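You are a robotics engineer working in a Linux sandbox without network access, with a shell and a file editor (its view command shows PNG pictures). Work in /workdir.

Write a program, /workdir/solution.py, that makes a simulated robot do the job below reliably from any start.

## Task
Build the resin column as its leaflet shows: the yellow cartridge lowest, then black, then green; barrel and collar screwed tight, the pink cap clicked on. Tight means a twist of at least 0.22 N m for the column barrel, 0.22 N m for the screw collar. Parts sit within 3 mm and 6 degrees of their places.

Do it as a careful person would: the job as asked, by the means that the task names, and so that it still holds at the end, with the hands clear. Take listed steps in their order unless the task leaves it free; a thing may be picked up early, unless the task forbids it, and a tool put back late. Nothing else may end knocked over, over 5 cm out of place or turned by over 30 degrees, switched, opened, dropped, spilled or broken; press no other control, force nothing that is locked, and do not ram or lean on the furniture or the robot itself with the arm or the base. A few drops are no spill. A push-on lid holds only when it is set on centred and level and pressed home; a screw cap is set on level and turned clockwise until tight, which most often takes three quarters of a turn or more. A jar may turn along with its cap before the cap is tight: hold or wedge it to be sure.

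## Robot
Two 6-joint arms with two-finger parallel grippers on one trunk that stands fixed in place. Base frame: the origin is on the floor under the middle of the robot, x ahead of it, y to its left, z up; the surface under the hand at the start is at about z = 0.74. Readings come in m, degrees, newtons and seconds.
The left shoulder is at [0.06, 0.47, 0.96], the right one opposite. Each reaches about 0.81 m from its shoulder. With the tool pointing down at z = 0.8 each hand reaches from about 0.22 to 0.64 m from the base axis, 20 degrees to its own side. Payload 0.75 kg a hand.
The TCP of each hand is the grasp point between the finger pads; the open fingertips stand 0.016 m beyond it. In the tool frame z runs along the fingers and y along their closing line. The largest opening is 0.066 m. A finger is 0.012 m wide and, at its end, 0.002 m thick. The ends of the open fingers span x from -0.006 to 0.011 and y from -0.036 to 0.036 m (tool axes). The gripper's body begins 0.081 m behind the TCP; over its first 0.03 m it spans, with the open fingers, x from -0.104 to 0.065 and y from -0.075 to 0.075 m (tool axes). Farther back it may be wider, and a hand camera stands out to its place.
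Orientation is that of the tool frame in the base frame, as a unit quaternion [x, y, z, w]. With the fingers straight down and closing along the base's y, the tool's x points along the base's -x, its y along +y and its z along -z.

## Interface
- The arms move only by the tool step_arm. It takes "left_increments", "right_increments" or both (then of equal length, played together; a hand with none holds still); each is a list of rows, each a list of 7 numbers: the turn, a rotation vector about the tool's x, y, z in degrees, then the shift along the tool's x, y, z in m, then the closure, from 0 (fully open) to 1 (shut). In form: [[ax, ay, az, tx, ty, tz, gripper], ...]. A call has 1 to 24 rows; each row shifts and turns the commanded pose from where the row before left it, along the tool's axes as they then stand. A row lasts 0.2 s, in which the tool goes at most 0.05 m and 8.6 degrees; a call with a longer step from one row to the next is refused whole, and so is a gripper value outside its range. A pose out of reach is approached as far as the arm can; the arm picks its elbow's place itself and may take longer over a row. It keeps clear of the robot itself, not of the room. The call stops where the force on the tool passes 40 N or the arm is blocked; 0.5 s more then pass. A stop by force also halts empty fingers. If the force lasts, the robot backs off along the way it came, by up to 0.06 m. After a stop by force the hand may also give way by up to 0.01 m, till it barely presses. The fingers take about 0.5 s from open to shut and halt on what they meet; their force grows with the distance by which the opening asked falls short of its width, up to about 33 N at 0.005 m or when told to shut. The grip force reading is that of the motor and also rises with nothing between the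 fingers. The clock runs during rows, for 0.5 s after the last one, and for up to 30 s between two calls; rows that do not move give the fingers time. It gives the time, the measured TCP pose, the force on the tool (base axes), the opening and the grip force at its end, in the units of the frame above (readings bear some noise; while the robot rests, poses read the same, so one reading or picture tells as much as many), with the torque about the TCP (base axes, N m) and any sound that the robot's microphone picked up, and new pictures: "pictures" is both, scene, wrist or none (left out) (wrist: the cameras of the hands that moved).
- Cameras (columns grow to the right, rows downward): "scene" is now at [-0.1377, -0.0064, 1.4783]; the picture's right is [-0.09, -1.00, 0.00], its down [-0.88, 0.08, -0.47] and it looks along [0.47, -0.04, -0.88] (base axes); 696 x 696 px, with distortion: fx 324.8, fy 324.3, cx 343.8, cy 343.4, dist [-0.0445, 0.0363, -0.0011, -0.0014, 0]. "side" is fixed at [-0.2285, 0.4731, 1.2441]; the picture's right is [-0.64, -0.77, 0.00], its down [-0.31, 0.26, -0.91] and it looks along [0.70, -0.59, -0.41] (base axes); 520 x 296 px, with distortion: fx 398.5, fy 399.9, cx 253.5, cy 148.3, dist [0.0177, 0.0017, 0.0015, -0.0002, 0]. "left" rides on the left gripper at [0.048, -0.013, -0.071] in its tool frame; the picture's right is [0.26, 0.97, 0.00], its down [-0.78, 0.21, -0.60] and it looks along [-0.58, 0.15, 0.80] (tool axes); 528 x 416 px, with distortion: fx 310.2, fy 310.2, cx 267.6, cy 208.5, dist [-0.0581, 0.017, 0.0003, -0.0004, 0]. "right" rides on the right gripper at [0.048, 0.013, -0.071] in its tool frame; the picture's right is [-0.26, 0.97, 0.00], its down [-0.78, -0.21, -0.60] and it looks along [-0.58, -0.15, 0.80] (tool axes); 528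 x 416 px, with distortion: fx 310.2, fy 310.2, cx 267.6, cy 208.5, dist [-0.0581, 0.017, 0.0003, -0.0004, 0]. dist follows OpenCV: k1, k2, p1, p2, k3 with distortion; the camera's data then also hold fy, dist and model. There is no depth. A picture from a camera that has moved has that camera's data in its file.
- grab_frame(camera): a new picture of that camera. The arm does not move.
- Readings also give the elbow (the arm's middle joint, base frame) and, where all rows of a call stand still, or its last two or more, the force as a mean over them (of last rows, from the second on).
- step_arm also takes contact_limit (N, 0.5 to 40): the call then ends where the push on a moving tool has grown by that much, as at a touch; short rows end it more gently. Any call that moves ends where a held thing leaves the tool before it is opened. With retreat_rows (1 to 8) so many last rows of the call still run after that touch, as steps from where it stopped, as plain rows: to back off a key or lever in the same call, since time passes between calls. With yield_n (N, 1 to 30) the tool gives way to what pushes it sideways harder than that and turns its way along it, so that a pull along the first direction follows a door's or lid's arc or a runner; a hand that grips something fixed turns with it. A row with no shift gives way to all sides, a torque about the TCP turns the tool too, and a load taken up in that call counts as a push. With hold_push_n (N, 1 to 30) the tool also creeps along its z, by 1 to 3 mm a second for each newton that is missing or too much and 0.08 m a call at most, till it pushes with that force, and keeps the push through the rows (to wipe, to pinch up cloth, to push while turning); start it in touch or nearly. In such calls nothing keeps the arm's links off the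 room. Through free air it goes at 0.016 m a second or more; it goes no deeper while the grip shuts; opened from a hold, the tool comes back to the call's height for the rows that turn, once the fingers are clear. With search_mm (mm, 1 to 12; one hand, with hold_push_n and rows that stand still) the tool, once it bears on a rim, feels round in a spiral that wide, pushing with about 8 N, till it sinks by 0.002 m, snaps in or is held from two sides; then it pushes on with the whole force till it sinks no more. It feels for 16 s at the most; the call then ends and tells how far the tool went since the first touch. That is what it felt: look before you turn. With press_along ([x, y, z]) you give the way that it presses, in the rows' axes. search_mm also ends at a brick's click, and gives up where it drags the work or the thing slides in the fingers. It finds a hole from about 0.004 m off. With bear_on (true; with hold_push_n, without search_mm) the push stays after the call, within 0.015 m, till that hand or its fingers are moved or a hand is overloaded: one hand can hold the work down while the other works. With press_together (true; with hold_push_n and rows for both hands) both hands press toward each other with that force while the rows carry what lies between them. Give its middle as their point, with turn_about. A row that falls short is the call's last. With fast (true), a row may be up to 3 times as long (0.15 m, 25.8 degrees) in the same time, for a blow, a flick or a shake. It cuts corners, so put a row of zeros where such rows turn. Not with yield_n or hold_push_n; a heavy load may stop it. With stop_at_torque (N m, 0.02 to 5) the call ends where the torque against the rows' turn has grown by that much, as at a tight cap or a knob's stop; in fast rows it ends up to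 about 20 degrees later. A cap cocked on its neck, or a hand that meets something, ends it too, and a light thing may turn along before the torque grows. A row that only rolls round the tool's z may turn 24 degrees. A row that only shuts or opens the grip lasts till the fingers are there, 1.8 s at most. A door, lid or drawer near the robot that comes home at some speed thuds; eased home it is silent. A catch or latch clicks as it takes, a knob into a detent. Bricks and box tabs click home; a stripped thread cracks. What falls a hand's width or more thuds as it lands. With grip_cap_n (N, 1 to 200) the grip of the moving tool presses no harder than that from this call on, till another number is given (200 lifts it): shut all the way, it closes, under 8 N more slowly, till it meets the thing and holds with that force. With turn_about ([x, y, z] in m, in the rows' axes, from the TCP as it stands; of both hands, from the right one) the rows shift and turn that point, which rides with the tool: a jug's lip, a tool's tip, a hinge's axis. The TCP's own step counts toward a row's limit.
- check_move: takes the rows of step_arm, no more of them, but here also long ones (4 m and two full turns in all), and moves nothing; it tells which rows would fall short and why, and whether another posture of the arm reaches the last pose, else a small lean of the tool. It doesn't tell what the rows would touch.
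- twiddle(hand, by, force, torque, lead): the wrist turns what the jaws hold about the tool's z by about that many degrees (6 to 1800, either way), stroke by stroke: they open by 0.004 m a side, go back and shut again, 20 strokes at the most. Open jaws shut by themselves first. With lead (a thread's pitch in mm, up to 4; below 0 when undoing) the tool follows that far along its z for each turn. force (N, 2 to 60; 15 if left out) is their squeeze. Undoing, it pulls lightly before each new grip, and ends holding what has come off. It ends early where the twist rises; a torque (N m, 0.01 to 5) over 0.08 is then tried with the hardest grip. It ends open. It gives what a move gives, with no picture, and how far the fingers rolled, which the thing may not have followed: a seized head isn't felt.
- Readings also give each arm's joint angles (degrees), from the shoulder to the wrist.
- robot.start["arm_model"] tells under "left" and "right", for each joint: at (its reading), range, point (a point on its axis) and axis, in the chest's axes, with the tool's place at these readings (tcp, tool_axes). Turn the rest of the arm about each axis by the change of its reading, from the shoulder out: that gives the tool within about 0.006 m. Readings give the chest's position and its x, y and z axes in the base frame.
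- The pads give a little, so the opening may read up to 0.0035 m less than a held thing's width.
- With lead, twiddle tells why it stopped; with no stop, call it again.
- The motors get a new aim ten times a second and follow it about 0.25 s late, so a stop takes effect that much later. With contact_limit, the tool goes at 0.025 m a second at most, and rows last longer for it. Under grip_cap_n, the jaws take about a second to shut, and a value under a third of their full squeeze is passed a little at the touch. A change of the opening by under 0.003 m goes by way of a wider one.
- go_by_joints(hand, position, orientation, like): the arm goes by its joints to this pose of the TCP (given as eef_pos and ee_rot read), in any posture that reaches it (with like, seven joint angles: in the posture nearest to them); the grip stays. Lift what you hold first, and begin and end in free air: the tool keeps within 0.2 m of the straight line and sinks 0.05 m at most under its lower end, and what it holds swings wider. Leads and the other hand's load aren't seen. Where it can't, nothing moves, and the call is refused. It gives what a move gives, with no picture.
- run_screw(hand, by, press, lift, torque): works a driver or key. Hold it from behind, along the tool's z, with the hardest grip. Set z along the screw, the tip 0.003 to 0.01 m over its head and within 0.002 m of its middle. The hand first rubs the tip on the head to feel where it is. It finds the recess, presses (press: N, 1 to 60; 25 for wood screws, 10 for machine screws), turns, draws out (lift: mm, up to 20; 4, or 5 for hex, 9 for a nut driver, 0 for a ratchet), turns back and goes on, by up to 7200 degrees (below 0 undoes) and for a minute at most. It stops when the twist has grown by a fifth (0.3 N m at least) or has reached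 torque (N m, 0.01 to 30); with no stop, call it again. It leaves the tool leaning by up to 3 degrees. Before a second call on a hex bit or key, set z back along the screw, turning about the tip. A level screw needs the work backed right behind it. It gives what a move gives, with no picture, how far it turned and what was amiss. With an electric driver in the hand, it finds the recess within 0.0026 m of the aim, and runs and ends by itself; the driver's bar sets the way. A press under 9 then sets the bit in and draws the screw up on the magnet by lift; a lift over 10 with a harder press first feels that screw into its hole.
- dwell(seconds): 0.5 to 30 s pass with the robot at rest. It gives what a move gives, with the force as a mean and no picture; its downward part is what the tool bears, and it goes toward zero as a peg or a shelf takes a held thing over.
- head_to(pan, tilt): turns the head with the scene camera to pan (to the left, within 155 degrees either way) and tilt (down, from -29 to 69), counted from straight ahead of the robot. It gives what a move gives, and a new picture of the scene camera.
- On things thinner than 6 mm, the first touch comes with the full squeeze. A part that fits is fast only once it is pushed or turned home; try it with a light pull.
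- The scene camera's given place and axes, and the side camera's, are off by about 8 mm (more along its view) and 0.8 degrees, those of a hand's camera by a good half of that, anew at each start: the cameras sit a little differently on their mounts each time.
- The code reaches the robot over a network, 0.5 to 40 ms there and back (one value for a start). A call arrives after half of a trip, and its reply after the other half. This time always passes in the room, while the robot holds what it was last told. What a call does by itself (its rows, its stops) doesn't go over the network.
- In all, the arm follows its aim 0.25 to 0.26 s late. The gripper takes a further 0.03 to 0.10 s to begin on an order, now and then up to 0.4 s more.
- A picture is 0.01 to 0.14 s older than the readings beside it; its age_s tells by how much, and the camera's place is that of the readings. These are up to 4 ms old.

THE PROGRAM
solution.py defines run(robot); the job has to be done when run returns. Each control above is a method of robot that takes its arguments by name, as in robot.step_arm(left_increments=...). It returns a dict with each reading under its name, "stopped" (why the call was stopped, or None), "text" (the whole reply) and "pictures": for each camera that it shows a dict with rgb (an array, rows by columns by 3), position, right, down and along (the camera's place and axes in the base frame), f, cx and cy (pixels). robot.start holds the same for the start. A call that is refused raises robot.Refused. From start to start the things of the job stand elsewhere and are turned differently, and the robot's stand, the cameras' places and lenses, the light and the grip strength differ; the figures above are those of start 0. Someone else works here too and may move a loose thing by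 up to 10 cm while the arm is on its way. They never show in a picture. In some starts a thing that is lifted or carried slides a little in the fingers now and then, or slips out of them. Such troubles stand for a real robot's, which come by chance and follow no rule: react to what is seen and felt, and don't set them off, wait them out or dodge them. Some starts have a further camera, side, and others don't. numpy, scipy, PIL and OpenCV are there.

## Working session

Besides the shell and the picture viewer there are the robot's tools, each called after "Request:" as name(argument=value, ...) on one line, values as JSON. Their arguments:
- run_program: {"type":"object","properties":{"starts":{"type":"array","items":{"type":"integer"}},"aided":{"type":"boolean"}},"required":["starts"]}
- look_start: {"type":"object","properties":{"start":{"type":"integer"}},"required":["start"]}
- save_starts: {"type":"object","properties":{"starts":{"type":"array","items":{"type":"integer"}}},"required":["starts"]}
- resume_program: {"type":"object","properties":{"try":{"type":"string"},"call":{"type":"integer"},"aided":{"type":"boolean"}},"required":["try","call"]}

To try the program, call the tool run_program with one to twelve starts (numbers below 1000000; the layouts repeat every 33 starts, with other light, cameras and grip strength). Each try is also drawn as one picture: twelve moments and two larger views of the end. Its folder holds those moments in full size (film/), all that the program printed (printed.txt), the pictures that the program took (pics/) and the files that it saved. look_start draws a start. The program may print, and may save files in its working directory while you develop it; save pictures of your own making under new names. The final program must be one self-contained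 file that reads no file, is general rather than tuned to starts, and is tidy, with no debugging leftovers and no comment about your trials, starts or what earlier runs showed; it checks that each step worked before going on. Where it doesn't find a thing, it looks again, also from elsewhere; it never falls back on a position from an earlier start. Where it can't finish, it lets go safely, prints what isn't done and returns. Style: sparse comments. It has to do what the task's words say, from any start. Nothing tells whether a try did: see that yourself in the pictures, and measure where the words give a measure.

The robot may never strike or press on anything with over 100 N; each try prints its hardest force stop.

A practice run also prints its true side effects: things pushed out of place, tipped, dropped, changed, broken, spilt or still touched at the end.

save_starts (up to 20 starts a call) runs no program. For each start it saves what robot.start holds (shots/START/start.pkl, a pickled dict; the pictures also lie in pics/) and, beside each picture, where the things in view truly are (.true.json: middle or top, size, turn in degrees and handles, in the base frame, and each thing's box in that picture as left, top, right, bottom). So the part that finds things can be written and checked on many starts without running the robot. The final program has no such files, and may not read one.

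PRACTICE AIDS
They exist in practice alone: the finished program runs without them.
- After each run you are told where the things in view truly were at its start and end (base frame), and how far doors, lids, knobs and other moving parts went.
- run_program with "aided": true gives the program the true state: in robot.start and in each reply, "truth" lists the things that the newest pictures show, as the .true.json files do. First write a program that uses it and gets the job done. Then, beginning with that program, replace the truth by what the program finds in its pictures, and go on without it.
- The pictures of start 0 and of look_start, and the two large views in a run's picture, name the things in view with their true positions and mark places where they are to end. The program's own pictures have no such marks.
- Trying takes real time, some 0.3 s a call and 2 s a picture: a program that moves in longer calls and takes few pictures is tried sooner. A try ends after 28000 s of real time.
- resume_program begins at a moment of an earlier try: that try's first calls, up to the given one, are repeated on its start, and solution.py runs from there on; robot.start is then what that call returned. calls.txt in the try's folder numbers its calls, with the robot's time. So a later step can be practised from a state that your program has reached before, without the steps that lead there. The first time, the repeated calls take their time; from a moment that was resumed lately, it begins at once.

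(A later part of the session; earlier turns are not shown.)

```bash
cd /workdir; cat src/g_look.py src/h_scout.py
```

```text
CELL = 2.5


def best(matches):
    return max(matches, key=lambda match: match.score, default=Match(0, None))


def plane(T, xs, ys):
    return put(T, np.stack(np.meshgrid(np.arange(*xs, CELL), np.arange(*ys, CELL), [0], indexing='ij'), -1)[:, :, 0])


def stencil(reach):
    k = np.arange(-int(reach / CELL) - 2, int(reach / CELL) + 3) * CELL
    return np.meshgrid(k, k, indexing='ij')


def average(image, weights):
    return cv2.filter2D(image.astype(np.float32), -1, (weights / weights.sum()).astype(np.float32))


def ring_votes(rgb, radius):
    a, b = stencil(radius)
    r = np.hypot(a, b) + 1e-6
    ring = np.exp(-((r - radius) / CELL) ** 2)
    kernels = np.array([(b / r) ** 2 - .3, 2 * a * b / r ** 2, (a / r) ** 2 - .3]) * ring / ring.sum()
    return sum(cv2.filter2D(s, -1, k.astype(np.float32)) for s, k in zip(slopes(rgb, .7), kernels))


def peaks(score, grid, count):
    score, spots = score.copy(), []
    for _ in range(count):
        spots.append(grid[np.unravel_index(score.argmax(), score.shape)])
        score[np.linalg.norm(grid[..., :2] - spots[-1][:2], axis=-1) < 20] = -1
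    return spots


def apart(points, distance):
    kept = []
    for point in points:
        if all(np.linalg.norm((point - other)[:2]) > distance for other in kept):
            kept.append(point)
    return kept


def find_foot(picture, around, reach, shape=FOOT):
    """The foot within reach of a point: a dark square with a bright ring over it."""
    grid = plane(frame(around), (-reach - 100, reach + 100), (-reach - 100, reach + 100))
    plate, rim = (np.log(picture.sample(picture.pixels(put(inv(picture.pose), grid + z * UP))[0]).mean(2) + 6)
                  for z in (PLATE_TOP, RIM))
    r = np.hypot(*stencil(95))
    dark = average(plate, abs(r - 85) < 8) - average(plate, abs(r - 46) < 6)
    bright = average(rim, abs(r - 22) < 3) - average(rim, abs(r - 31) < 3)
    inside = picture.shows(put(inv(picture.pose), grid + RIM * UP))[1] & (np.linalg.norm(grid - around, axis=-1) < reach)
    return best(fit(shape, [picture], frame(spot, rot([0, 0, yaw])), [8, 8, 2, .1, .1, 8], (5, 3, 2))
                for spot in peaks((bright + dark.clip(None, .3)) * inside, grid, 4) for yaw in range(-36, 46, 12))


def board_grey(pictures, board):
    grid, samples = plane(board, (-150, 90), (-250, 250))[::4, ::4].reshape(-1, 3), []
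    for picture in pictures:
        uv, ok = picture.shows(put(inv(picture.pose), grid))
        samples.append(picture.sample(uv[None])[0, ok])
    return np.median(np.concatenate(samples), 0)


def likeness(part, T, views, others):
    """How well the colours of the part at T match the pictures, from 0 to 1."""
    points, normals = part.shape.skin
    lid = (points[:, 2] == part.shape.height) & (part.shape is CARTRIDGE)
    sums = np.zeros((2, 2))
    for picture in views:
        C = inv(picture.pose) @ T
        eye = inv(C)[:3, 3]
        uv, ok = picture.shows(put(C, points), others=others)
        ok &= ((unit(eye - points) * normals).sum(1) > .25) & ~part.shape.hides(points + .1 * normals, eye, 0)
        match = np.where(lid, picture.painted(uv[None], 'white')[0], picture.painted(uv[None], part.paint)[0])
        sums += [[match[ok & kind].sum(), (ok & kind).sum()] for kind in (~lid, lid)]
    return ((sums[:, 0] + [.5, 4]) / (sums[:, 1] + [3, 4])).prod()


def overflow(part, T, views):
    """The share of the silhouette round which the part's colour goes on."""
    shares = [0]
    for picture in views:
        uv, ok = picture.pixels(put(inv(picture.pose) @ T, part.shape.rims))
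        if ok.all():
            hull = cv2.convexHull(uv.astype(np.float32))[:, 0]
            sides = np.roll(hull, -1, 0) - hull
            outside = hull + sides / 2 + 2.5 * unit(sides)[:, ::-1] * [1, -1]
            shares.append(np.average(picture.painted(outside[None], part.paint)[0], weights=np.hypot(*sides.T)))
    return sum(shares) / max(1, len(shares) - 1)


def marked(shape, T, views):
    """The weight of evidence that the shape's marks are where the pose puts them."""
    total = 0
    for picture, (light, dark, contrast) in product(views, shape.marks):
        C, tones, ok = inv(picture.pose) @ T, [], True
        eye = inv(C)[:3, 3]
        for r, z in (light, dark):
            points = circle(r, z, 16)[0]
            normals = circle(1, 0, 16)[0] if 0 < z < shape.height else np.sign(z - 1) * UP
            uv, shown = picture.shows(put(C, points))
            ok &= shown & ((unit(eye - points) * normals).sum(1) > .3)
            tones.append(picture.sample(uv[None], picture.tones)[0, :, 2])
        total += ((tones[0] - tones[1]) / contrast - .5).clip(-.5, .5)[ok].sum()
    return total


class Finder:
    """Finds loose parts in pictures of the hand cameras."""

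    def __init__(self, room):
        self.room = room

    def others(self, part, point):
        near = [(p.shape, p.pose) for p in self.room.parts
                if p is not part and p.pose is not None and not p.thin and np.linalg.norm(p.centre - point) < 150]
        return [(PEDESTAL, self.room.foot)] + near

    def candidates(self, part, views, near=None):
        """Places where the part's colour shows, and places where its top edge does."""
        grid = plane(self.room.board, (-260, 170), (-400, 400))
        grid[..., 2] = self.room.floor(grid) + 5 * part.thin
        radius, height = part.shape.rings[0]
        r, size = np.hypot(*stencil(radius + 20)), part.shape.radius
        votes, weights = np.zeros((2, 2, *grid.shape[:2]))
        for picture, (k, z) in product(views, enumerate((min(height / 2, 15), height))):
            uv, ok = picture.shows(put(inv(picture.pose), grid + z * UP), others=[(PEDESTAL, self.room.foot)])
            weight = average(ok, r < size + 3) ** 2
            if k:
                vote = ring_votes(picture.sample(uv), radius)
            else:
                paint = picture.painted(uv, part.paint) * ok
                vote = average(paint, r < size) - 2.5 * average(paint, abs(r - size - 14) < 4)
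            votes[k] += weight * vote
            weights[k] += weight
        taken = self.room.posts([part])
        free = (np.linalg.norm(grid[..., None, :2] - taken[:, :2], axis=-1) > taken[:, 2]).all(-1)
        x, y, _ = np.moveaxis(put(inv(self.room.board), grid), -1, 0)
        usual = (abs(x + 50) < 185) & (abs(y) < 270)
        likely = np.where(usual, 1, .4) if near is None else np.linalg.norm((grid - near)[..., :2], axis=-1) < 35
        return [peaks(score * free * likely, grid, 4) for score in votes / (weights + .7)]

    def rested(self, part, point, R):
        T = frame(point, R) @ frame(-part.shape.middle)
        return frame((self.room.floor(point) - put(T, part.shape.rims)[:, 2].min()) * UP) @ T

    def match(self, part, views, T, bands=(8, 5, 3, 2), sway=15, rise=6):
        others = self.others(part, T[:3, 3])
        agreement, T = fit(part.shape, views, T, [6, 6, rise, sway, sway, .01], bands, others)
        rims = put(T, part.shape.rims)
        afloat, sunk = ((rims[:, 2] - self.room.floor(rims, margin)).min() for margin in (4, -4))
        afloat *= self.room.off_axis(T[:3, 3]) > 25
        resting = np.exp(-(max(afloat - 3 - 10 * part.thin, -sunk - 3, 0) / 5) ** 2)
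        colours = np.sqrt(likeness(part, T, views, others)) * (1 - overflow(part, T, views) * (part.paint != 'clear'))
        return Match(agreement * colours * resting, T)

    def seeing(self, views, point):
        probes = point + circle(15, 15, 8)[0]
        return [p for p in views if p.shows(put(inv(p.pose), probes))[1].sum() >= 4][-5:]

    def standing(self, part, views, point):
        views = self.seeing(views, point)
        return best(self.match(part, views, frame(lift * UP) @ self.rested(part, point, np.eye(3)), sway=.1)
                    for lift in [0, 10][:1 + part.thin])

    def any_way(self, part, views, point, nudges=20):
        """The best of all ways to lie, lean or stand near the point."""
        views, shape = self.seeing(views, point), part.shape
        if not views:
            return best([])
        band = int(np.clip(2600 / np.linalg.norm(views[-1].pose[:3, 3] - point), 6, 18))
        bands = (band, band // 2, 4)
        axes = [(0, 0), (0, 180), *product(range(0, 360, 45), (25, 55, 120)), *product(range(0, 360, 30), [90])]
        rough = [self.match(part, views[-3:], self.rested(part, point, rot([0, 0, yaw]) @ rot([0, tilt, 0])), bands)
                 for yaw, tilt in axes]
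        found = best(self.match(part, views, m.pose, (6, 3, 2)) for m in sorted(rough, key=lambda m: -m.score)[:6])
        for nudge in np.random.default_rng(1).normal(size=(nudges, 6)) * [2.5, 2.5, 2, 15, 15, 0]:
            found = best([found, self.match(part, views, frame(nudge[:3]) @ shape.turned(found.pose, nudge[3:]), (9, 5, 2))])
        ends = [found.pose, shape.turned(found.pose, [0, 180, 0])]
        if shape.marks:
            return self.match(part, views, max(ends, key=lambda T: marked(shape, T, views)), (3, 2))
        return found._replace(pose=min(ends, key=tilt_of)) if part.thin else found

    def closely(self, part, views, point):
        """The part's pose near a point, from close pictures."""
        spots = [spots[0] for spots in self.candidates(part, views, point)]
        found = best(self.any_way(part, views, spot) for spot in apart([*spots, point], 3))
        if found.pose is not None:
            found = best([found, self.any_way(part, views, put(found.pose, part.shape.middle))])
        return found

    def follow_up(self, part, views):
        """The part's pose in the pictures taken on the way to it."""
        picture, middle = views[-1], part.shape.middle
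        eye = picture.pose[:3, 3]
        ray = put(picture.pose @ picture.shift(part.shape, inv(picture.pose) @ part.pose, 25), middle) - eye
        shifted = frame(eye + ray * (part.centre[2] - eye[2]) / ray[2] - part.centre) @ part.pose
        sway, rise = (.3, 1.5) if tilt_of(part.pose) < 1 else (2, 3)
        return best(self.match(part, views, T, (6, 3, 2), sway, rise) for T in (part.pose, shifted))

    @property
    def casing(self):
        return [(PEDESTAL, self.room.foot)] + [(p.shape, p.pose) for p in self.room.parts if p.fitted and p.outer]

    def mounted(self, part, picture, T):
        """The part's pose near T, on the column."""
        agreement, T = fit(part.shape, [picture], T, [.7, .7, 3, 4, 4, .01], (4, 2), self.casing)
        return Match(agreement * np.sqrt(likeness(part, T, [picture], self.casing)), T)

    def dropped_in(self, part, picture, T):
        """Whether the part's colour shows at T, inside the column, and for a disc no higher up."""
        return likeness(part, T, [picture], self.casing) > .3 and not (part.thin and overflow(part, T, [picture]) > .15)


# Views of the foot: distance, swing, tilt and roll. Views of the board: x, y (to the arm's side), swing and tilt.
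FOOT_VIEWS = [(260, 0, 0, 0), (150, 0, 5, 0), (150, 40, 20, 0), (150, 0, 15, 70), (150, 0, 30, 0), (150, -40, 20, 0),
              (150, 0, 15, -70)]
SURVEY = [(-30, 150, 0, -15), (-200, 70, 0, -5), (-160, 180, 50, -20), (-160, 240, 0, -5)]
WIDER_SURVEY = [(60, 60, 0, 10), (-170, 0, 30, 10), (-150, 340, 0, -15), (50, 280, 0, 0)]
PLAINEST_FIRST = ['red', 'blue', 'yellow', 'green', 'pink', 'black', 'cream', 'clear', 'white']


class Scout:
    """Takes the hand cameras round: calibrates them, finds the parts and checks the column."""

    def __init__(self, robot, arms, room):
        self.robot, self.arms, self.room = robot, arms, room
        self.finder = Finder(room)
        self.active, self.overview = None, []

    def park(self, arm):
        T = frame([330, arm.side * 400, 1030], lean(-15 * arm.side, 10))
        arm.go(*([T] if self.room.foot is None else self.room.route(arm, T)), speed=220)

    def use(self, arm):
        if self.active not in (None, arm):
            self.park(self.active)
        self.active = arm

    def nearest(self, point):
        return min(self.arms, key=lambda arm: np.linalg.norm(point - SHOULDER[arm.name]) - 120 * (arm is self.active))

    def view(self, arm, target, distance, swing=0, tilt=0, roll=0):
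        """A hand camera's picture of the target, from as near to the asked side as the arm gets."""
        self.use(arm)
        posts, balls = self.room.posts(), hand_spheres(FULL_OPENING)
        strays = [part for part in self.room.parts if not part.sure]
        for farther, more in sorted(product(range(0, 300, 10), range(0, 60, 5)), key=lambda c: c[0] + 4 * c[1]):
            R = lean(bearing(arm.name, target) + swing, min(tilt + more, 35)) @ rot([0, 0, roll])
            C = frame(R=R) @ arm.mount
            T = frame(target - C[:3, :3] @ [0, -.2, 1] * (distance + farther) - C[:3, 3], R)
            if (stretch(arm.name, T) < 588 and allowed(arm.joints(T))
                    and min(self.room.clearance(arm, T, balls, posts, strays)[:2]) > 20):
                return arm.go(*self.room.route(arm, T), speed=200, look=True)
        return arm.wait(look=True)

    def survey(self, arm, views):
        return [self.view(arm, put(self.room.board, [x, arm.side * y, 0]), 300, arm.side * swing, tilt)
                for x, y, swing, tilt in views]

    def spot_foot(self):
        found = best([])
        for pan, tilt in ((0, 50), (-20, 42), (20, 42), (0, 60)):
            picture = Picture(self.robot.head_to(pan=pan, tilt=tilt)['pictures']['scene'])
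            found = best([found, find_foot(picture, np.array([520, 0, TABLE + BOARD]), 330)])
            if found.score > .75:
                break
        return frame([*found.pose[:2, 3], TABLE + BOARD], rot([0, 0, unstep(found.pose)[5]]))

    def calibrate(self, arm, calibration):
        """Shows the arm's camera its own fingers and then the foot; tells whether the sightings agree."""
        self.use(arm)
        picture = arm.go(frame([560, arm.side * 330, 1130], lean(-10 * arm.side, 55)), speed=220, look=True)
        calibration.add(picture, picture.fingers, 30)
        picture = arm.open(36, look=True)
        calibration.add(picture, picture.fingers, 30)
        arm.spread()
        pictures, seen = [], 0
        for view in FOOT_VIEWS:
            pictures.append(self.view(arm, put(self.room.foot, [0, 0, 45]), *view))
            seen += calibration.add(pictures[-1], FOOT, (80, 50, 50, 15)[min(seen, 3)])
            self.room.foot = self.room.board = calibration.foot
            if len(pictures) - seen > 2:
                return False
        self.overview += pictures[:1] + self.survey(arm, SURVEY)
        return calibration.misfit < 4

    def get_bearings(self):
        for _ in range(4):
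            for arm in self.arms:
                arm.errors = np.zeros(12)
                self.park(arm)
            self.room.foot = self.room.board = self.spot_foot()
            calibration, self.active, self.overview = Calibration(self.arms, self.room.foot), None, []
            if all(self.calibrate(arm, calibration) for arm in self.arms):
                for arm in self.arms:
                    arm.grey = board_grey([picture for picture in self.overview if picture.arm is arm], self.room.board)
                return
        raise Setback("the column's foot is not to be found")

    def take_stock(self):
        parts = self.room.parts
        for part in sorted(parts, key=lambda part: (PLAINEST_FIRST.index(part.paint), -part.shape.radius)):
            spots = np.concatenate(self.finder.candidates(part, self.overview))
            found = best(self.finder.standing(part, self.overview, spot) for spot in spots)
            if found.score > .45 and self.room.flat(found.pose, part.shape.radius + 4):
                self.place(part, found.pose)
        for part in sorted(parts, key=lambda part: -part.shape.height):
            if not part.sure:
                self.locate(part)
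        self.room.rails = [[*part.centre[:2], 25] for part in parts if part.thin]

    def place(self, part, T):
        if tilt_of(T) < 4:
            T = frame(T[:3, 3])
        rims = put(T, part.shape.rims)
        sunk = (self.room.floor(rims, -4) - rims[:, 2]).max()
        part.pose, part.sure = frame(max(sunk, 0) * UP) @ levelled(T), True

    def searches(self, part):
        """Ever wider sets of pictures to look for a part in."""
        if part.pose is None:
            yield self.overview
        else:
            spot, part.pose = np.r_[part.centre[:2], self.room.board[2, 3]], None
            arm = self.nearest(spot)
            yield [self.view(arm, spot, 280, swing, -15) for swing in (-30, 30)]
        for views in (SURVEY, WIDER_SURVEY, SURVEY):
            arms = sorted(self.arms, key=lambda arm: arm is not self.active)
            yield [picture for arm in arms for picture in self.survey(arm, views)]

    def locate(self, part):
        for views, credible in zip(self.searches(part), (.25, .22, .18, .18)):
            spots = apart(np.concatenate(self.finder.candidates(part, views)), 10)
            guesses = sorted((self.finder.any_way(part, views, spot, 0) for spot in spots), key=lambda m: -m.score)
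            for spot in apart([put(m.pose, part.shape.middle) for m in guesses if m.score > .08], 25)[:3]:
                arm = self.nearest(spot)
                close = [self.view(arm, spot, 140, swing, tilt) for swing, tilt in ((-50, 0), (0, -25), (50, 0))]
                found = self.finder.closely(part, close, spot)
                if found.score > credible:
                    return self.place(part, found.pose)
        raise Missing('the %s is not to be found' % part.name)

    def column(self, count=3):
        """The outside of the column so far, or of its topmost parts."""
        layers = [(FOOT, 0)] + [(part.shape, part.seat) for part in self.room.parts if part.fitted and part.outer]
        return (Foot if len(layers) <= count else Shape).stack(layers[-count:])

    def face_column(self, part):
        """A picture of the part's place in the column, and the foot's pose as that picture has it."""
        arm, shape = self.nearest(self.room.foot[:3, 3]), self.column(4)
        height = part.seat + min(part.shape.height, 60) * (.5 if part.outer else 1)
        for _ in range(3):
            foot = self.room.foot
            picture = self.view(arm, put(foot, height * UP), 160, tilt=-15 if part.thin else 15)
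            shifted = picture.pose @ picture.shift(shape, inv(picture.pose) @ foot, 25)
            found = best(fit(shape, [picture], T, [5, 5, .3, .05, .05, 3], prior=foot) for T in (foot, shifted))
            if found.score > .35:
                if span(foot, found.pose)[0] > 2:
                    self.room.move_foot(found.pose)
                return picture, found.pose
            found = find_foot(self.view(arm, put(foot, 45 * UP), 330, tilt=-10), foot[:3, 3], 130, self.column(4))
            if found.score > .5:
                self.room.move_foot(found.pose)
        raise Setback('the column is not where it was')

    def inspect(self, part):
        """The part's pose in or on the column, from the foot's axis; None if it is not there."""
        picture, foot = self.face_column(part)
        axis = frame(foot[:3, 3])
        if part.inner and self.finder.dropped_in(part, picture, axis @ upright(part.seat)):
            return upright(part.seat)
        heights = np.arange(part.mouth - 6 if part.inner else part.seat, part.mouth + 4, 3)
        found = best(self.finder.mounted(part, picture, axis @ upright(z)) for z in heights)
        return inv(axis) @ found.pose if found.score > .2 else None
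```

```bash
cd /workdir; cat src/i_job.py; cat dev/dbg.py dev/trust.py
```

```text
PITCH, RUN_DOWN = 2, 745  # of the threads: mm a turn, and the degrees that bring a part down on its seat


class Hand:
    """One part's way into the column, in one arm's fingers."""

    def __init__(self, job, part, move):
        self.room, self.scout, self.planner = job.room, job.scout, job.planner
        self.part, self.move, self.arm = part, move, move.arm
        self.axis = (self.room.axis if move.spot is None else move.spot) @ upright(0, move.turn)
        self.scout.use(self.arm)

    def goal(self, z, turn=0):
        """The tool's pose that has the held part on the axis, with its underside at z."""
        return self.axis @ upright(z, turn) @ inv(self.arm.grasp)

    @property
    def height(self):
        return (inv(self.axis) @ self.arm.pose @ self.arm.grasp)[2, 3]

    def pick(self):
        arm, part, views = self.arm, self.part, []
        hold, expected = part.hold(self.move.azimuth, self.move.tilt), part.centre
        for back in (45, 18):
            T = arm.within(part.pose @ hold @ upright(-back))
            views.append(arm.go(*([T] if views else self.room.route(arm, T)), speed=100 if views else 200, look=True))
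            found = self.scout.finder.follow_up(part, views)
            if found.score < .15:
                part.sure = False
                raise Setback('the %s is not where it was' % part.name)
            part.pose = found.pose
            if np.linalg.norm(part.centre - expected) > 9:
                raise Setback('the %s has moved' % part.name)
            arm.spread(part.opening)
        T = part.pose @ hold
        arm.go(T @ upright(-3), T, speed=40)
        arm.settle([0, 0, TIP], put(T, [0, 0, TIP]), 1.2, .5 if part.thin else 1.2)
        arm.held, arm.grasp = part, inv(arm.pose) @ part.pose @ upright(0, self.move.azimuth)
        arm.grasp[1, 3] = 0
        arm.shut(part.force)
        self.check_hold()
        if not part.turned:
            self.gauge(arm.go(arm.within(frame(25 * UP) @ arm.pose), speed=60, look=True))

    def check_hold(self):
        if not self.arm.gripping:
            raise Setback('the %s is not in the fingers' % self.part.name)

    def gauge(self, picture):
        """Measures how the held part sits in the fingers, where it may slide or swing; tells how far it has."""
        self.check_hold()
        before, shape = self.arm.grasp, self.part.shape
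        near = fit(shape, [picture], before, [1, 1, .7, 1, 1, .01], camera=picture.mount)
        pinch = upright(self.part.height)
        starts = [before @ pinch @ step([x, 0, z, 0, swing, 0]) @ inv(pinch)
                  for x, z, swing in [(0, 0, -12), (0, 0, 12), *product((-3, 0, 3), (-6, -3, 0), [0])]]
        far = best(fit(shape, [picture], T, [4, .7, 4, 1, 8, .01], camera=picture.mount) for T in starts)
        found = far if far.score > near.score + .08 else near
        if found.score < .3:
            raise Setback('the %s has shifted in the fingers' % self.part.name)
        self.arm.grasp = found.pose
        return span(before, found.pose)[0]

    def align(self, heights):
        """Brings the held part over the column, measuring both with the same camera."""
        arm, foot, views = self.arm, self.room.foot, []
        shape = self.scout.column(2 if self.part.name == 'luer cap' else 1)
        for z in heights:
            T = self.goal(z)
            if not self.room.roomy(arm, T):
                raise Setback('the %s sits askew in the fingers' % self.part.name)
            views.append(arm.go(*([T] if views else self.room.route(arm, T)), speed=40 if views else 140, look=True))
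            self.gauge(views[-1])
            agreement, foot = fit(shape, views, foot, [1.5, 1.5, .3, .05, .05, .3], (5, 3, 2), prior=self.room.foot)
            if agreement < .3:
                raise Setback('the column is not where it was')
            self.axis = frame(foot[:3, 3]) @ upright(0, self.move.turn)

    def hover(self, z, level):
        """Holds the part still over the column, and again if it has slid on the way."""
        for _ in range(3):
            self.arm.go(self.goal(z), speed=25)
            self.arm.settle(self.arm.grasp[:3, 3], put(self.axis, z * UP), level, .8)
            if self.gauge(self.arm.wait(look=True)) < .6:
                return

    def enter(self, mouth):
        """Sets the held part on the mouth and stirs it there, pressing lightly, till it sinks in."""
        for _ in range(3):
            self.hover(mouth + 1.5, .8)
            for radius, push in ((0, 3), (1, 3), (2, 4)):
                ring = circle(radius, 0, 10)[0] if radius else []
                picture = self.arm.follow([frame(d) @ self.goal(mouth - 1.5) for d in [0 * UP, *ring, 0 * UP]],
                                          push=push, look=True)
                self.gauge(picture)
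                if self.height < mouth - 2.5:
                    return
            self.gauge(self.arm.go(self.goal(mouth + 4), speed=25, look=True))
        raise Setback('the %s does not go in' % self.part.name)

    def sink(self, z):
        """Lowers the held part along the column's axis, as far as z or as it goes."""
        while True:
            aim = max(z, self.height - 6)
            self.arm.go(self.goal(aim), speed=15)
            if aim == z or self.height > aim + 2.5:
                return

    def swing(self, start, end, z, force):
        """Opens, goes round the part from one (azimuth, tilt) to another and grips it there."""
        arm, part = self.arm, self.part
        arm.spread(part.width + 12)
        grips = [start, start, *np.linspace(start, end, int(abs(np.subtract(end, start)).max() / 10) + 2)]
        poses = [self.axis @ upright(z) @ part.hold(*grip) for grip in grips]
        arm.follow(poses)
        arm.settle([0, 0, TIP], put(poses[-1], [0, 0, TIP]), 2, 2)
        arm.grasp = inv(arm.pose) @ self.axis @ upright(z, end[0])
        arm.shut(force)
        self.check_hold()

    def screw(self):
        """Turns the part home in strokes, gripping so lightly that the fingers slip before the foot turns."""
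        arm, part, move = self.arm, self.part, self.move
        azimuth, tilt = self.planner.firm_grip(arm, part)
        firm, light, grip = (azimuth - move.turn, tilt), 450 / part.width, None
        while part.turned < 2 * RUN_DOWN:
            z = part.seat + max(0, 720 - part.turned) / 360 * PITCH
            if grip:
                self.swing(grip, (0, move.tilt), z, light)
            else:
                arm.shut(light)
            angles = np.linspace(0, move.sweep, move.sweep // 6 + 1)[1:]
            arm.follow([self.goal(z - a / 360 * PITCH, -a) for a in angles], push=3)
            part.turned += move.sweep
            grip = (-move.sweep, move.tilt)
            if part.turned > RUN_DOWN or arm.roll_torque < -.1:
                self.swing(grip, firm, max(part.seat, z - move.sweep / 360 * PITCH), 33)
                grip = firm
                if self.tighten():
                    part.fast = True
                    return
        raise Setback('the %s does not get tight' % part.name)

    def tighten(self):
        """Twists with a set torque, pressing down so that the foot stays; tells whether the part withstood it."""
        arm = self.arm
        for twist in (.3, .45, .45):
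            before, q = arm.pose, arm.q
            lead = arm.strain(q, [0, 0, TIP], 9, twist)
            arm.play([q + lead / 2] + [q + lead] * 3)
            gave, torque = abs(unstep(inv(before) @ arm.pose)[5]), -arm.roll_torque
            if gave > 1.5 and torque < .15:
                break
        arm.play([arm.q] * 2)
        return gave < 1.5 and torque > .28

    def click(self, heard):
        """Presses the cap down, harder and harder, till it is heard to take."""
        arm = self.arm
        arm.shut(33)
        for push in (5, 10, 15, 21, 28):
            if arm.clicks == heard:
                arm.play([arm.q + arm.strain(arm.q, [0, 0, TIP], push)] * 3)
        arm.play([arm.q] * 2)
        self.part.fast = arm.clicks > heard

    def insert(self):
        part = self.part
        if part.name == 'screw collar':
            self.align((200, 180))
            self.enter(167)
        else:
            self.align((part.mouth + 14, part.mouth + 4))
        if part.thin:
            self.hover(part.mouth + .8, .4)
        elif part.name == 'column barrel':
            self.hover(part.mouth + 1, .7)
        else:
            self.enter(part.mouth)
            fingertips = (inv(self.arm.grasp) @ [0, 0, TIP, 1])[2]
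            self.sink(part.seat + 3 if part.screwed else max(part.seat, part.mouth + 4 - fingertips))

    def assemble(self):
        heard = self.arm.clicks
        if not self.part.turned:
            self.insert()
        if self.part.screwed:
            self.screw()
        elif self.part.name == 'luer cap':
            self.click(heard)
        self.arm.let_go()

    def set_down(self):
        arm = self.arm
        self.gauge(arm.go(*self.room.route(arm, frame(12 * UP) @ self.goal(0)), speed=140, look=True))
        arm.go(frame(.5 * UP) @ self.goal(0), speed=20)
        arm.let_go()
        self.scout.place(self.part, self.move.spot)


class Job:
    def __init__(self, robot):
        self.arms = [Arm(robot, name) for name in ('right', 'left')]
        self.parts = [Part(name) for name in SEATS]
        self.room = Room(self.parts)
        self.planner = Planner(self.arms, self.room)
        self.scout = Scout(robot, self.arms, self.room)

    def put_away(self, arm):
        """Stands a held part on a free spot, as it hangs in the fingers."""
        part = arm.held
        arm.go(arm.within(frame(30 * UP) @ arm.pose), speed=40)
        spots = self.planner.spots(self.room.posts([part]))
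        T = arm.pose @ arm.grasp
        lowest = np.r_[put(T, part.shape.middle)[:2], put(T, part.shape.rims)[:, 2].min()]
        options = [frame(spot + UP, rot([0, 0, turn])) @ frame(-lowest) @ arm.pose
                   for spot in spots for turn in range(-60, 61, 20)]
        B = min(options, key=lambda B: self.room.cost(arm, B, part.opening, self.room.posts([part])))
        arm.go(*self.room.route(arm, arm.within(frame(12 * UP) @ B)), speed=140)
        arm.go(arm.within(B), speed=20)

    def back_off(self):
        """After a setback: leaves the fingers empty and clear, and the part at rest."""
        for arm in self.arms:
            if arm.held and arm.gripping and not (arm.held.turned or arm.held.fast):
                try:
                    self.put_away(arm)
                except Setback as setback:
                    print(setback)
            if arm.held:
                arm.let_go()

    def check(self, part):
        """Looks whether a part that was let go at the column has taken its place."""
        T = self.scout.inspect(part)
        if T is None or tilt_of(T) > 5 or part.turned > RUN_DOWN and T[2, 3] > part.seat + 3:
            part.turned, part.fast = 0, False
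        part.turned = min(part.turned, RUN_DOWN)
        if T is not None:
            seated = np.linalg.norm(T[:3, 3] - part.seat * UP) < 2.5 and tilt_of(T) < 5
            part.fitted = seated and (part.fast or not (part.screwed or part.name == 'luer cap'))
            self.scout.place(part, self.room.axis @ (upright(part.seat) if part.fitted else T))

    def carry(self, part, **options):
        """One move of the part: into the column or to a better spot."""
        if not part.sure:
            self.scout.locate(part)
        move = self.planner.plan(part, **options)
        if move is None:
            part.sure = False
            raise Setback('the %s is out of reach' % part.name)
        hand = Hand(self, part, move._replace(azimuth=move.turn) if part.turned else move)
        hand.pick()
        if move.spot is None:
            hand.assemble()
        else:
            hand.set_down()

    def install(self, part):
        for _ in range(12):
            try:
                if not part.sure and part.pose is not None and self.room.off_axis(part.centre) < 60:
                    self.check(part)
                if part.fitted:
                    return
                self.carry(part)
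            except Setback as setback:
                print(setback)
                self.back_off()
        raise Missing('the %s does not take its place' % part.name)

    def clear_way(self, part):
        """Moves a part that the grown column would shield from both hands."""
        for _ in range(3):
            try:
                if not part.sure or self.planner.plan(part, tall=True) is None:
                    self.carry(part, aside=True)
                return
            except Setback as setback:
                print(setback)
                self.back_off()

    def build(self):
        for arm in self.arms:
            arm.anchor()
        self.scout.get_bearings()
        self.scout.take_stock()
        for i, part in enumerate(self.parts):
            if part.name == 'column barrel':
                for later in self.parts[i + 1:]:
                    self.clear_way(later)
            self.install(part)

    def withdraw(self):
        self.back_off()
        if self.scout.active:
            self.scout.park(self.scout.active)


def run(robot):
    job = Job(robot)
    for stage in (job.build, job.withdraw):
        try:
            stage()
        except (Setback, Missing, robot.Refused) as trouble:
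            print('Stopping:', trouble)
    missing = [part.name for part in job.parts if not part.fitted]
    print('Not fitted: ' + ', '.join(missing) if missing else 'The column is built.')


import pickle, time, traceback
np.set_printoptions(precision=2, suppress=True, linewidth=200)
LOGF = open('log.txt', 'w')
DATA = dict(pics=[], snaps=[])
TRUTH = {}
STATE = dict(calls=0, clock=0., job=None, verbose=0)
TN = {'yellow cartridge': 'resin cartridge', 'black cartridge': 'carbon cartridge', 'green cartridge': 'guard cartridge'}


def log(*a):
    print('[%d %.0f]' % (STATE['calls'], STATE['clock']), *[round(float(x), 2) if isinstance(x, (float, np.floating)) else x for x in a], file=LOGF, flush=True)


def truth(name):
    t = TRUTH.get(TN.get(name, name))
    return 'T%s t%s z%s y%s @%d' % ([round(v * 1000) for v in t['centre']], t['tilt'], [round(v * 1000) for v in t['foot_top_z']], t['yaw'], t['call']) if t else ''


class Spy:
    def __init__(self, robot):
        self.robot, self.Refused = robot, robot.Refused
        self.start = robot.start
        self.see(robot.start)

    def see(self, r):
        STATE['clock'] = r.get('clock', STATE['clock'])
        for t in r.get('truth') or []:
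            TRUTH[t['name']] = dict(t, call=STATE['calls'])
        extra = [l for l in r.get('text', '').split('\n') if l and not l.startswith(('clock', 'left', 'right', 'chest', 'head pan', 'stops so far')) and 'icture' not in l]
        if extra and STATE['calls']:
            log('   REPLY', ' | '.join(extra)[:300])

    def __getattr__(self, name):
        def call(**kw):
            r = getattr(self.robot, name)(**kw)
            STATE['calls'] += 1
            self.see(r)
            return r
        return call


_init = Picture.__init__
def _picture(self, data, arm=None):
    _init(self, data, arm)
    self.call = STATE['calls']
    if arm:
        room = STATE['job'].room
        DATA['pics'].append(dict(call=self.call, arm=arm.name, q=self.q, opening=arm.opening, errors=arm.errors.copy(), grey=arm.grey,
                                 held=arm.held and arm.held.name, grasp=None if arm.held is None else arm.grasp.copy(),
                                 foot=room.foot, board=room.board, truth={k: v for k, v in TRUTH.items() if 'top' not in k},
                                 parts={p.name: (p.pose, p.sure, p.fitted) for p in room.parts}))
Picture.__init__ = _picture


def trace(cls, name, after=None, before=None):
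    f = getattr(cls, name)
    def wrapped(self, *a, **kw):
        if before: before(self, *a, **kw)
        r = f(self, *a, **kw)
        if after: after(self, r, *a, **kw)
        return r
    setattr(cls, name, wrapped)


def pose_text(T):
    return 'none' if T is None else '%s tilt %.1f' % (T[:3, 3].round(1), tilt_of(T))
def off(h):
    T = inv(frame(h.axis[:3, 3])) @ h.arm.pose @ h.arm.grasp
    return np.r_[T[:3, 3], np.degrees(T[:2, 2])]
def felt(arm):
    return 'F%s M%s roll %.2f open %.1f' % (arm.reply[arm.name + '_force'], arm.reply[arm.name + '_wrist_torque'], arm.roll_torque, arm.opening)
def found_text(part, m):
    return '%.2f %s' % (m.score, 'none' if m.pose is None else '%s tilt %.1f' % (put(m.pose, part.shape.middle).round(1), tilt_of(m.pose)))

trace(Scout, 'spot_foot', lambda s, r: log('scene foot', pose_text(r), truth('column foot')))
trace(Scout, 'calibrate', lambda s, r, arm, c: log('calibrated', arm.name, r, len(c.sightings), c.misfit, arm.errors, c.foot[:3, 3]))
trace(Scout, 'survey', lambda s, r, arm, v: log('survey', arm.name, [p.call for p in r]))
trace(Scout, 'place', lambda s, r, p, T: log('place', p.name, p.centre.round(1), 'tilt %.1f' % tilt_of(p.pose), truth(p.name)))
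trace(Scout, 'locate', before=lambda s, p: log('LOCATE', p.name))
trace(Finder, 'closely', lambda s, r, p, v, pt: log('closely', p.name, pt.round(0), found_text(p, r), truth(p.name)))
trace(Finder, 'follow_up', lambda s, r, p, v: log('seen', p.name, found_text(p, r), (r.pose - p.pose)[:3, 3], truth(p.name)))
trace(Scout, 'face_column', lambda s, r, p: log('column', unstep(inv(s.room.foot) @ r[1]), s.room.foot[:3, 3], truth('column foot')))
MOUNTED = []
trace(Finder, 'mounted', lambda s, r, p, pic, T: MOUNTED.append('%.0f:%.2f' % (r.pose[2, 3] - s.room.foot[2, 3], r.score)))
trace(Scout, 'inspect', lambda s, r, p: log('inspect', p.name, pose_text(r), ' '.join(MOUNTED), truth(p.name)), lambda s, p: MOUNTED.clear())
trace(Finder, 'dropped_in', lambda s, r, p, pic, T: log('dropped in', p.name, r, likeness(p, T, [pic], s.casing), overflow(p, T, [pic])))
def _shut_before(arm, *a, **kw): STATE['shut'] = arm.pose
trace(Arm, 'shut', lambda arm, r, f: log('shut', f, (arm.pose - STATE['shut'])[:3, 3], 'open %.1f' % arm.opening), _shut_before)
trace(Arm, 'settle', lambda arm, r, point, goal, *a: log('settle', r, put(arm.pose, point) - goal))
trace(Planner, 'plan', lambda s, r, p, **kw: (r is None or not kw.get('tall')) and log('PLAN', p.name, kw or '', r and '%s cost %.0f tilt %d az %d turn %.0f sweep %d %s' % (r.arm.name, r.cost, r.tilt, r.azimuth, r.turn, r.sweep, pose_text(r.spot))))
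trace(Planner, 'firm_grip', lambda s, r, arm, p: log('firm', r[0], r[1]))
FITS = []
_fit = fit
def fit(*a, **kw):
    r = _fit(*a, **kw); FITS.append(r); del FITS[:-40]; return r
def _gauge_before(h, p): STATE['grasp'] = h.arm.grasp; FITS.clear()
trace(Hand, 'gauge', lambda h, r, p: log('gauge', unstep(inv(STATE['grasp']) @ h.arm.grasp), '%.2f/%.2f' % (FITS[0].score, best(FITS[1:]).score), 'z %.1f' % h.height, 'open %.1f' % h.arm.opening, truth(h.part.name)), _gauge_before)
trace(Hand, 'align', lambda h, r, z: log('align', (h.axis - h.room.foot)[:3, 3], FITS[-1].score))
trace(Hand, 'hover', lambda h, r, z, l: log('hover', z, off(h)))
trace(Hand, 'enter', lambda h, r, z: log('entered', z, off(h)))
trace(Hand, 'sink', lambda h, r, z: log('sunk', z, off(h), felt(h.arm)))
trace(Hand, 'swing', before=lambda h, a, b, z, f: log('stroke', h.part.turned, off(h), felt(h.arm), 'next', f))
for _n in ('tighten', 'click'):
    trace(Hand, _n, lambda h, r, *a: (STATE.update(verbose=0), log('result', r, h.part.fast)), lambda h, *a: STATE.update(verbose=h))
def _play_before(arm, *a, **kw): STATE['pose'] = arm.pose
def _play_after(arm, r, *a, **kw):
    if STATE['verbose']:
        log('  strain', off(STATE['verbose']), 'gave %.2f' % unstep(inv(STATE['pose']) @ arm.pose)[5], felt(arm))
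trace(Arm, 'play', _play_after, _play_before)
trace(Arm, 'let_go', before=lambda arm: log('let go', arm.held.name))
trace(Job, 'put_away', before=lambda s, arm: log('PUT AWAY', arm.held.name))
trace(Job, '__init__', lambda s, r, robot: STATE.update(job=s))
_setback = Setback.__init__
def _noted(self, *a): _setback(self, *a); log('SETBACK', *a)
Setback.__init__ = _noted
_run = run


def run(robot):
    try:
        _run(Spy(robot))
    except Exception as e:
        log(traceback.format_exc()); print(repr(e)[:200])
    finally:
        log('END', *['\n   %s %s' % (p.name, truth(p.name)) for p in STATE['job'].parts])
        pickle.dump(DATA, open('data.pkl', 'wb'))


_inspect = Scout.inspect
def _trusting(self, part):
    T = _inspect(self, part)
    t, f = TRUTH[TN.get(part.name, part.name)], TRUTH['column foot']
    if np.linalg.norm(np.array(t['centre'][:2]) - f['centre'][:2]) < .003 and abs(t['foot_top_z'][0] * 1000 - 748 - part.seat) < 3 and t['tilt'] < 5:
        if T is None or np.linalg.norm(T[:3, 3] - part.seat * UP) > 2.5 or tilt_of(T) > 5:
            log('OVERRULED'); return upright(part.seat)
    return T
Scout.inspect = _trusting
```

```bash
cd /workdir; cat dev/off.py dev/pics.py; ls dev data runs | head -150
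```

```text
import pickle,glob,json,sys,time
for _f in sorted(glob.glob('/workdir/src/[a-y]_*.py')): exec(compile(open(_f).read(),_f,'exec'))
np.set_printoptions(precision=2,suppress=True,linewidth=200)
class Fake:
    def __init__(s,start): s.start=start
def overlay(pic,items,sc=2,im=None):
    if im is None: im=cv2.resize(pic.rgb[...,::-1].astype(np.uint8),None,fx=sc,fy=sc,interpolation=cv2.INTER_CUBIC)
    for shape,C in items:
        for u in pic.trace(shape,C)[1]: cv2.circle(im,tuple(np.round(((u+.5)*sc-.5)*16).astype(int)),14,(255,0,255),-1,cv2.LINE_AA,4)
    return im
def sheet(ims,cols,f='/tmp/a.png'):
    H=max(i.shape[0] for i in ims);W=max(i.shape[1] for i in ims)
    M=np.zeros((H*((len(ims)+cols-1)//cols),W*cols,3),np.uint8)
    for k,i in enumerate(ims): M[k//cols*H:k//cols*H+i.shape[0],k%cols*W:k%cols*W+i.shape[1]]=i
    cv2.imwrite(f,M)
exec(open('/workdir/dev/off.py').read())
from PIL import Image
import os
TN = {'yellow cartridge': 'resin cartridge', 'black cartridge': 'carbon cartridge', 'green cartridge': 'guard cartridge'}
def folder(name): return '/workdir/data/'+name if os.path.exists('/workdir/data/'+name) else '/workdir/runs/'+name
class Run:
    def __init__(s, name):
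        s.name=name; s.D=pickle.load(open(f'{folder(name)}/data.pkl','rb'))
        s.files=[f for f in sorted(glob.glob(f'{folder(name)}/pics/*.png'),key=lambda f:(int(f.split('/')[-1].split('_')[0]),f)) if '/000_' not in f and 'scene' not in f and 'side' not in f]
        s.log=open(f'{folder(name)}/log.txt').read().split('\n')
    def index(s,call): return next(i for i,p in enumerate(s.D['pics']) if p['call']>=call)
    def find(s,text,n=0): return s.calls(text)[n]
    def calls(s,text): return [int(l[1:].split()[0]) for l in s.log if text in l and l[0]=='[']
    def pic(s,call):
        i=s.index(call); m=s.D['pics'][i]; f=s.files[i]
        d=json.load(open(f[:-3]+'json')); d['rgb']=np.array(Image.open(f).convert('RGB'))
        arm=Arm.__new__(Arm); arm.name=m['arm']; arm.errors=m['errors']; arm.q=m['q']; arm.opening=m['opening']
        arm.held=m['held'] and Part(m['held']); arm.grasp=m['grasp']; arm.grey=m.get('grey')
        if arm.grey is None and 'grey' in m:
            late=[p for p in s.D['pics'] if p['arm']==arm.name and p['grey'] is not None]
            if late: arm.grey=late[0]['grey']; arm.errors=late[0]['errors']
        p=Picture(d,arm); p.meta=m; p.file=f; return p
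    def room(s,call):
        m=s.D['pics'][s.index(call)]; parts=[Part(n) for n in SEATS]
        for p in parts: p.pose,p.sure,p.fitted=m['parts'][p.name]
        r=Room(parts,m['foot']); r.board=m['board']; r.by={p.name:p for p in parts}; return r
def crop(p,c,half,size=400,im=None,sc=1):
    im=p.rgb[...,::-1].astype(np.uint8) if im is None else im
    M=np.array([[1,0,0],[0,1,0.]])*size/(2*half*sc); M[:,2]=size/2-(np.array(c)+.5)*size/(2*half)
    return cv2.warpAffine(im,M,(size,size),flags=cv2.INTER_CUBIC)
def around(p,point,mm=45,size=400,items=()):
    c=put(inv(p.pose),point); im=overlay(p,[(s,inv(p.pose)@T) for s,T in items],3) if items else None
    return crop(p,p.pixels(c)[0],mm*310/c[2],size,im,3 if items else 1)
data:
022_start11
022_start12
022_start13
022_start17
022_start20
022_start22
022_start23
022_start25
022_start28
022_start30
022_start4
022_start7
023_start35
023_start4
024_start35
024_start4

dev:
a2.py
a3.py
boxpnp.py
cal1.py
cal2.py
cal3.py
cam.py
case.py
crop.py
dbg.py
dyn.py
e1.py
e10.py
e11.py
e12.py
e2.py
e3.py
e4.py
e5.py
e6.py
e7.py
e8.py
e9.py
fing.py
kin.py
lib0.py
mont.py
off.py
pics.py
plantest.py
prof.py
s1.py
src_020
src_022
t1.py
t2.py
tq.py
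trust.py
v1.py
vis.py
x1.py
x2.py
x3.py
x4.py

runs:
003_start0
004_start28
005_start2
006_start2
007_start2
007_start35
008_start12
008_start30
008_start42
008_start9
009_start2
009_start35
009_start68
010_start35
010_start68
011_start2
011_start9
012_start9
013_start9
014_start2
014_start9
015_start2
015_start9
016_start9
017_start9
018_start2
019_start2
019_start3
019_start5
019_start9
020_start33
020_start35
020_start41
020_start48
021_start11
021_start12
021_start13
021_start17
021_start20
021_start22
021_start23
021_start25
021_start28
021_start30
021_start4
021_start7
022_start11
022_start12
022_start13
022_start17
022_start20
022_start22
022_start23
022_start25
022_start28
022_start30
022_start4
022_start7
023_start35
023_start4
024_start35
024_start4
```

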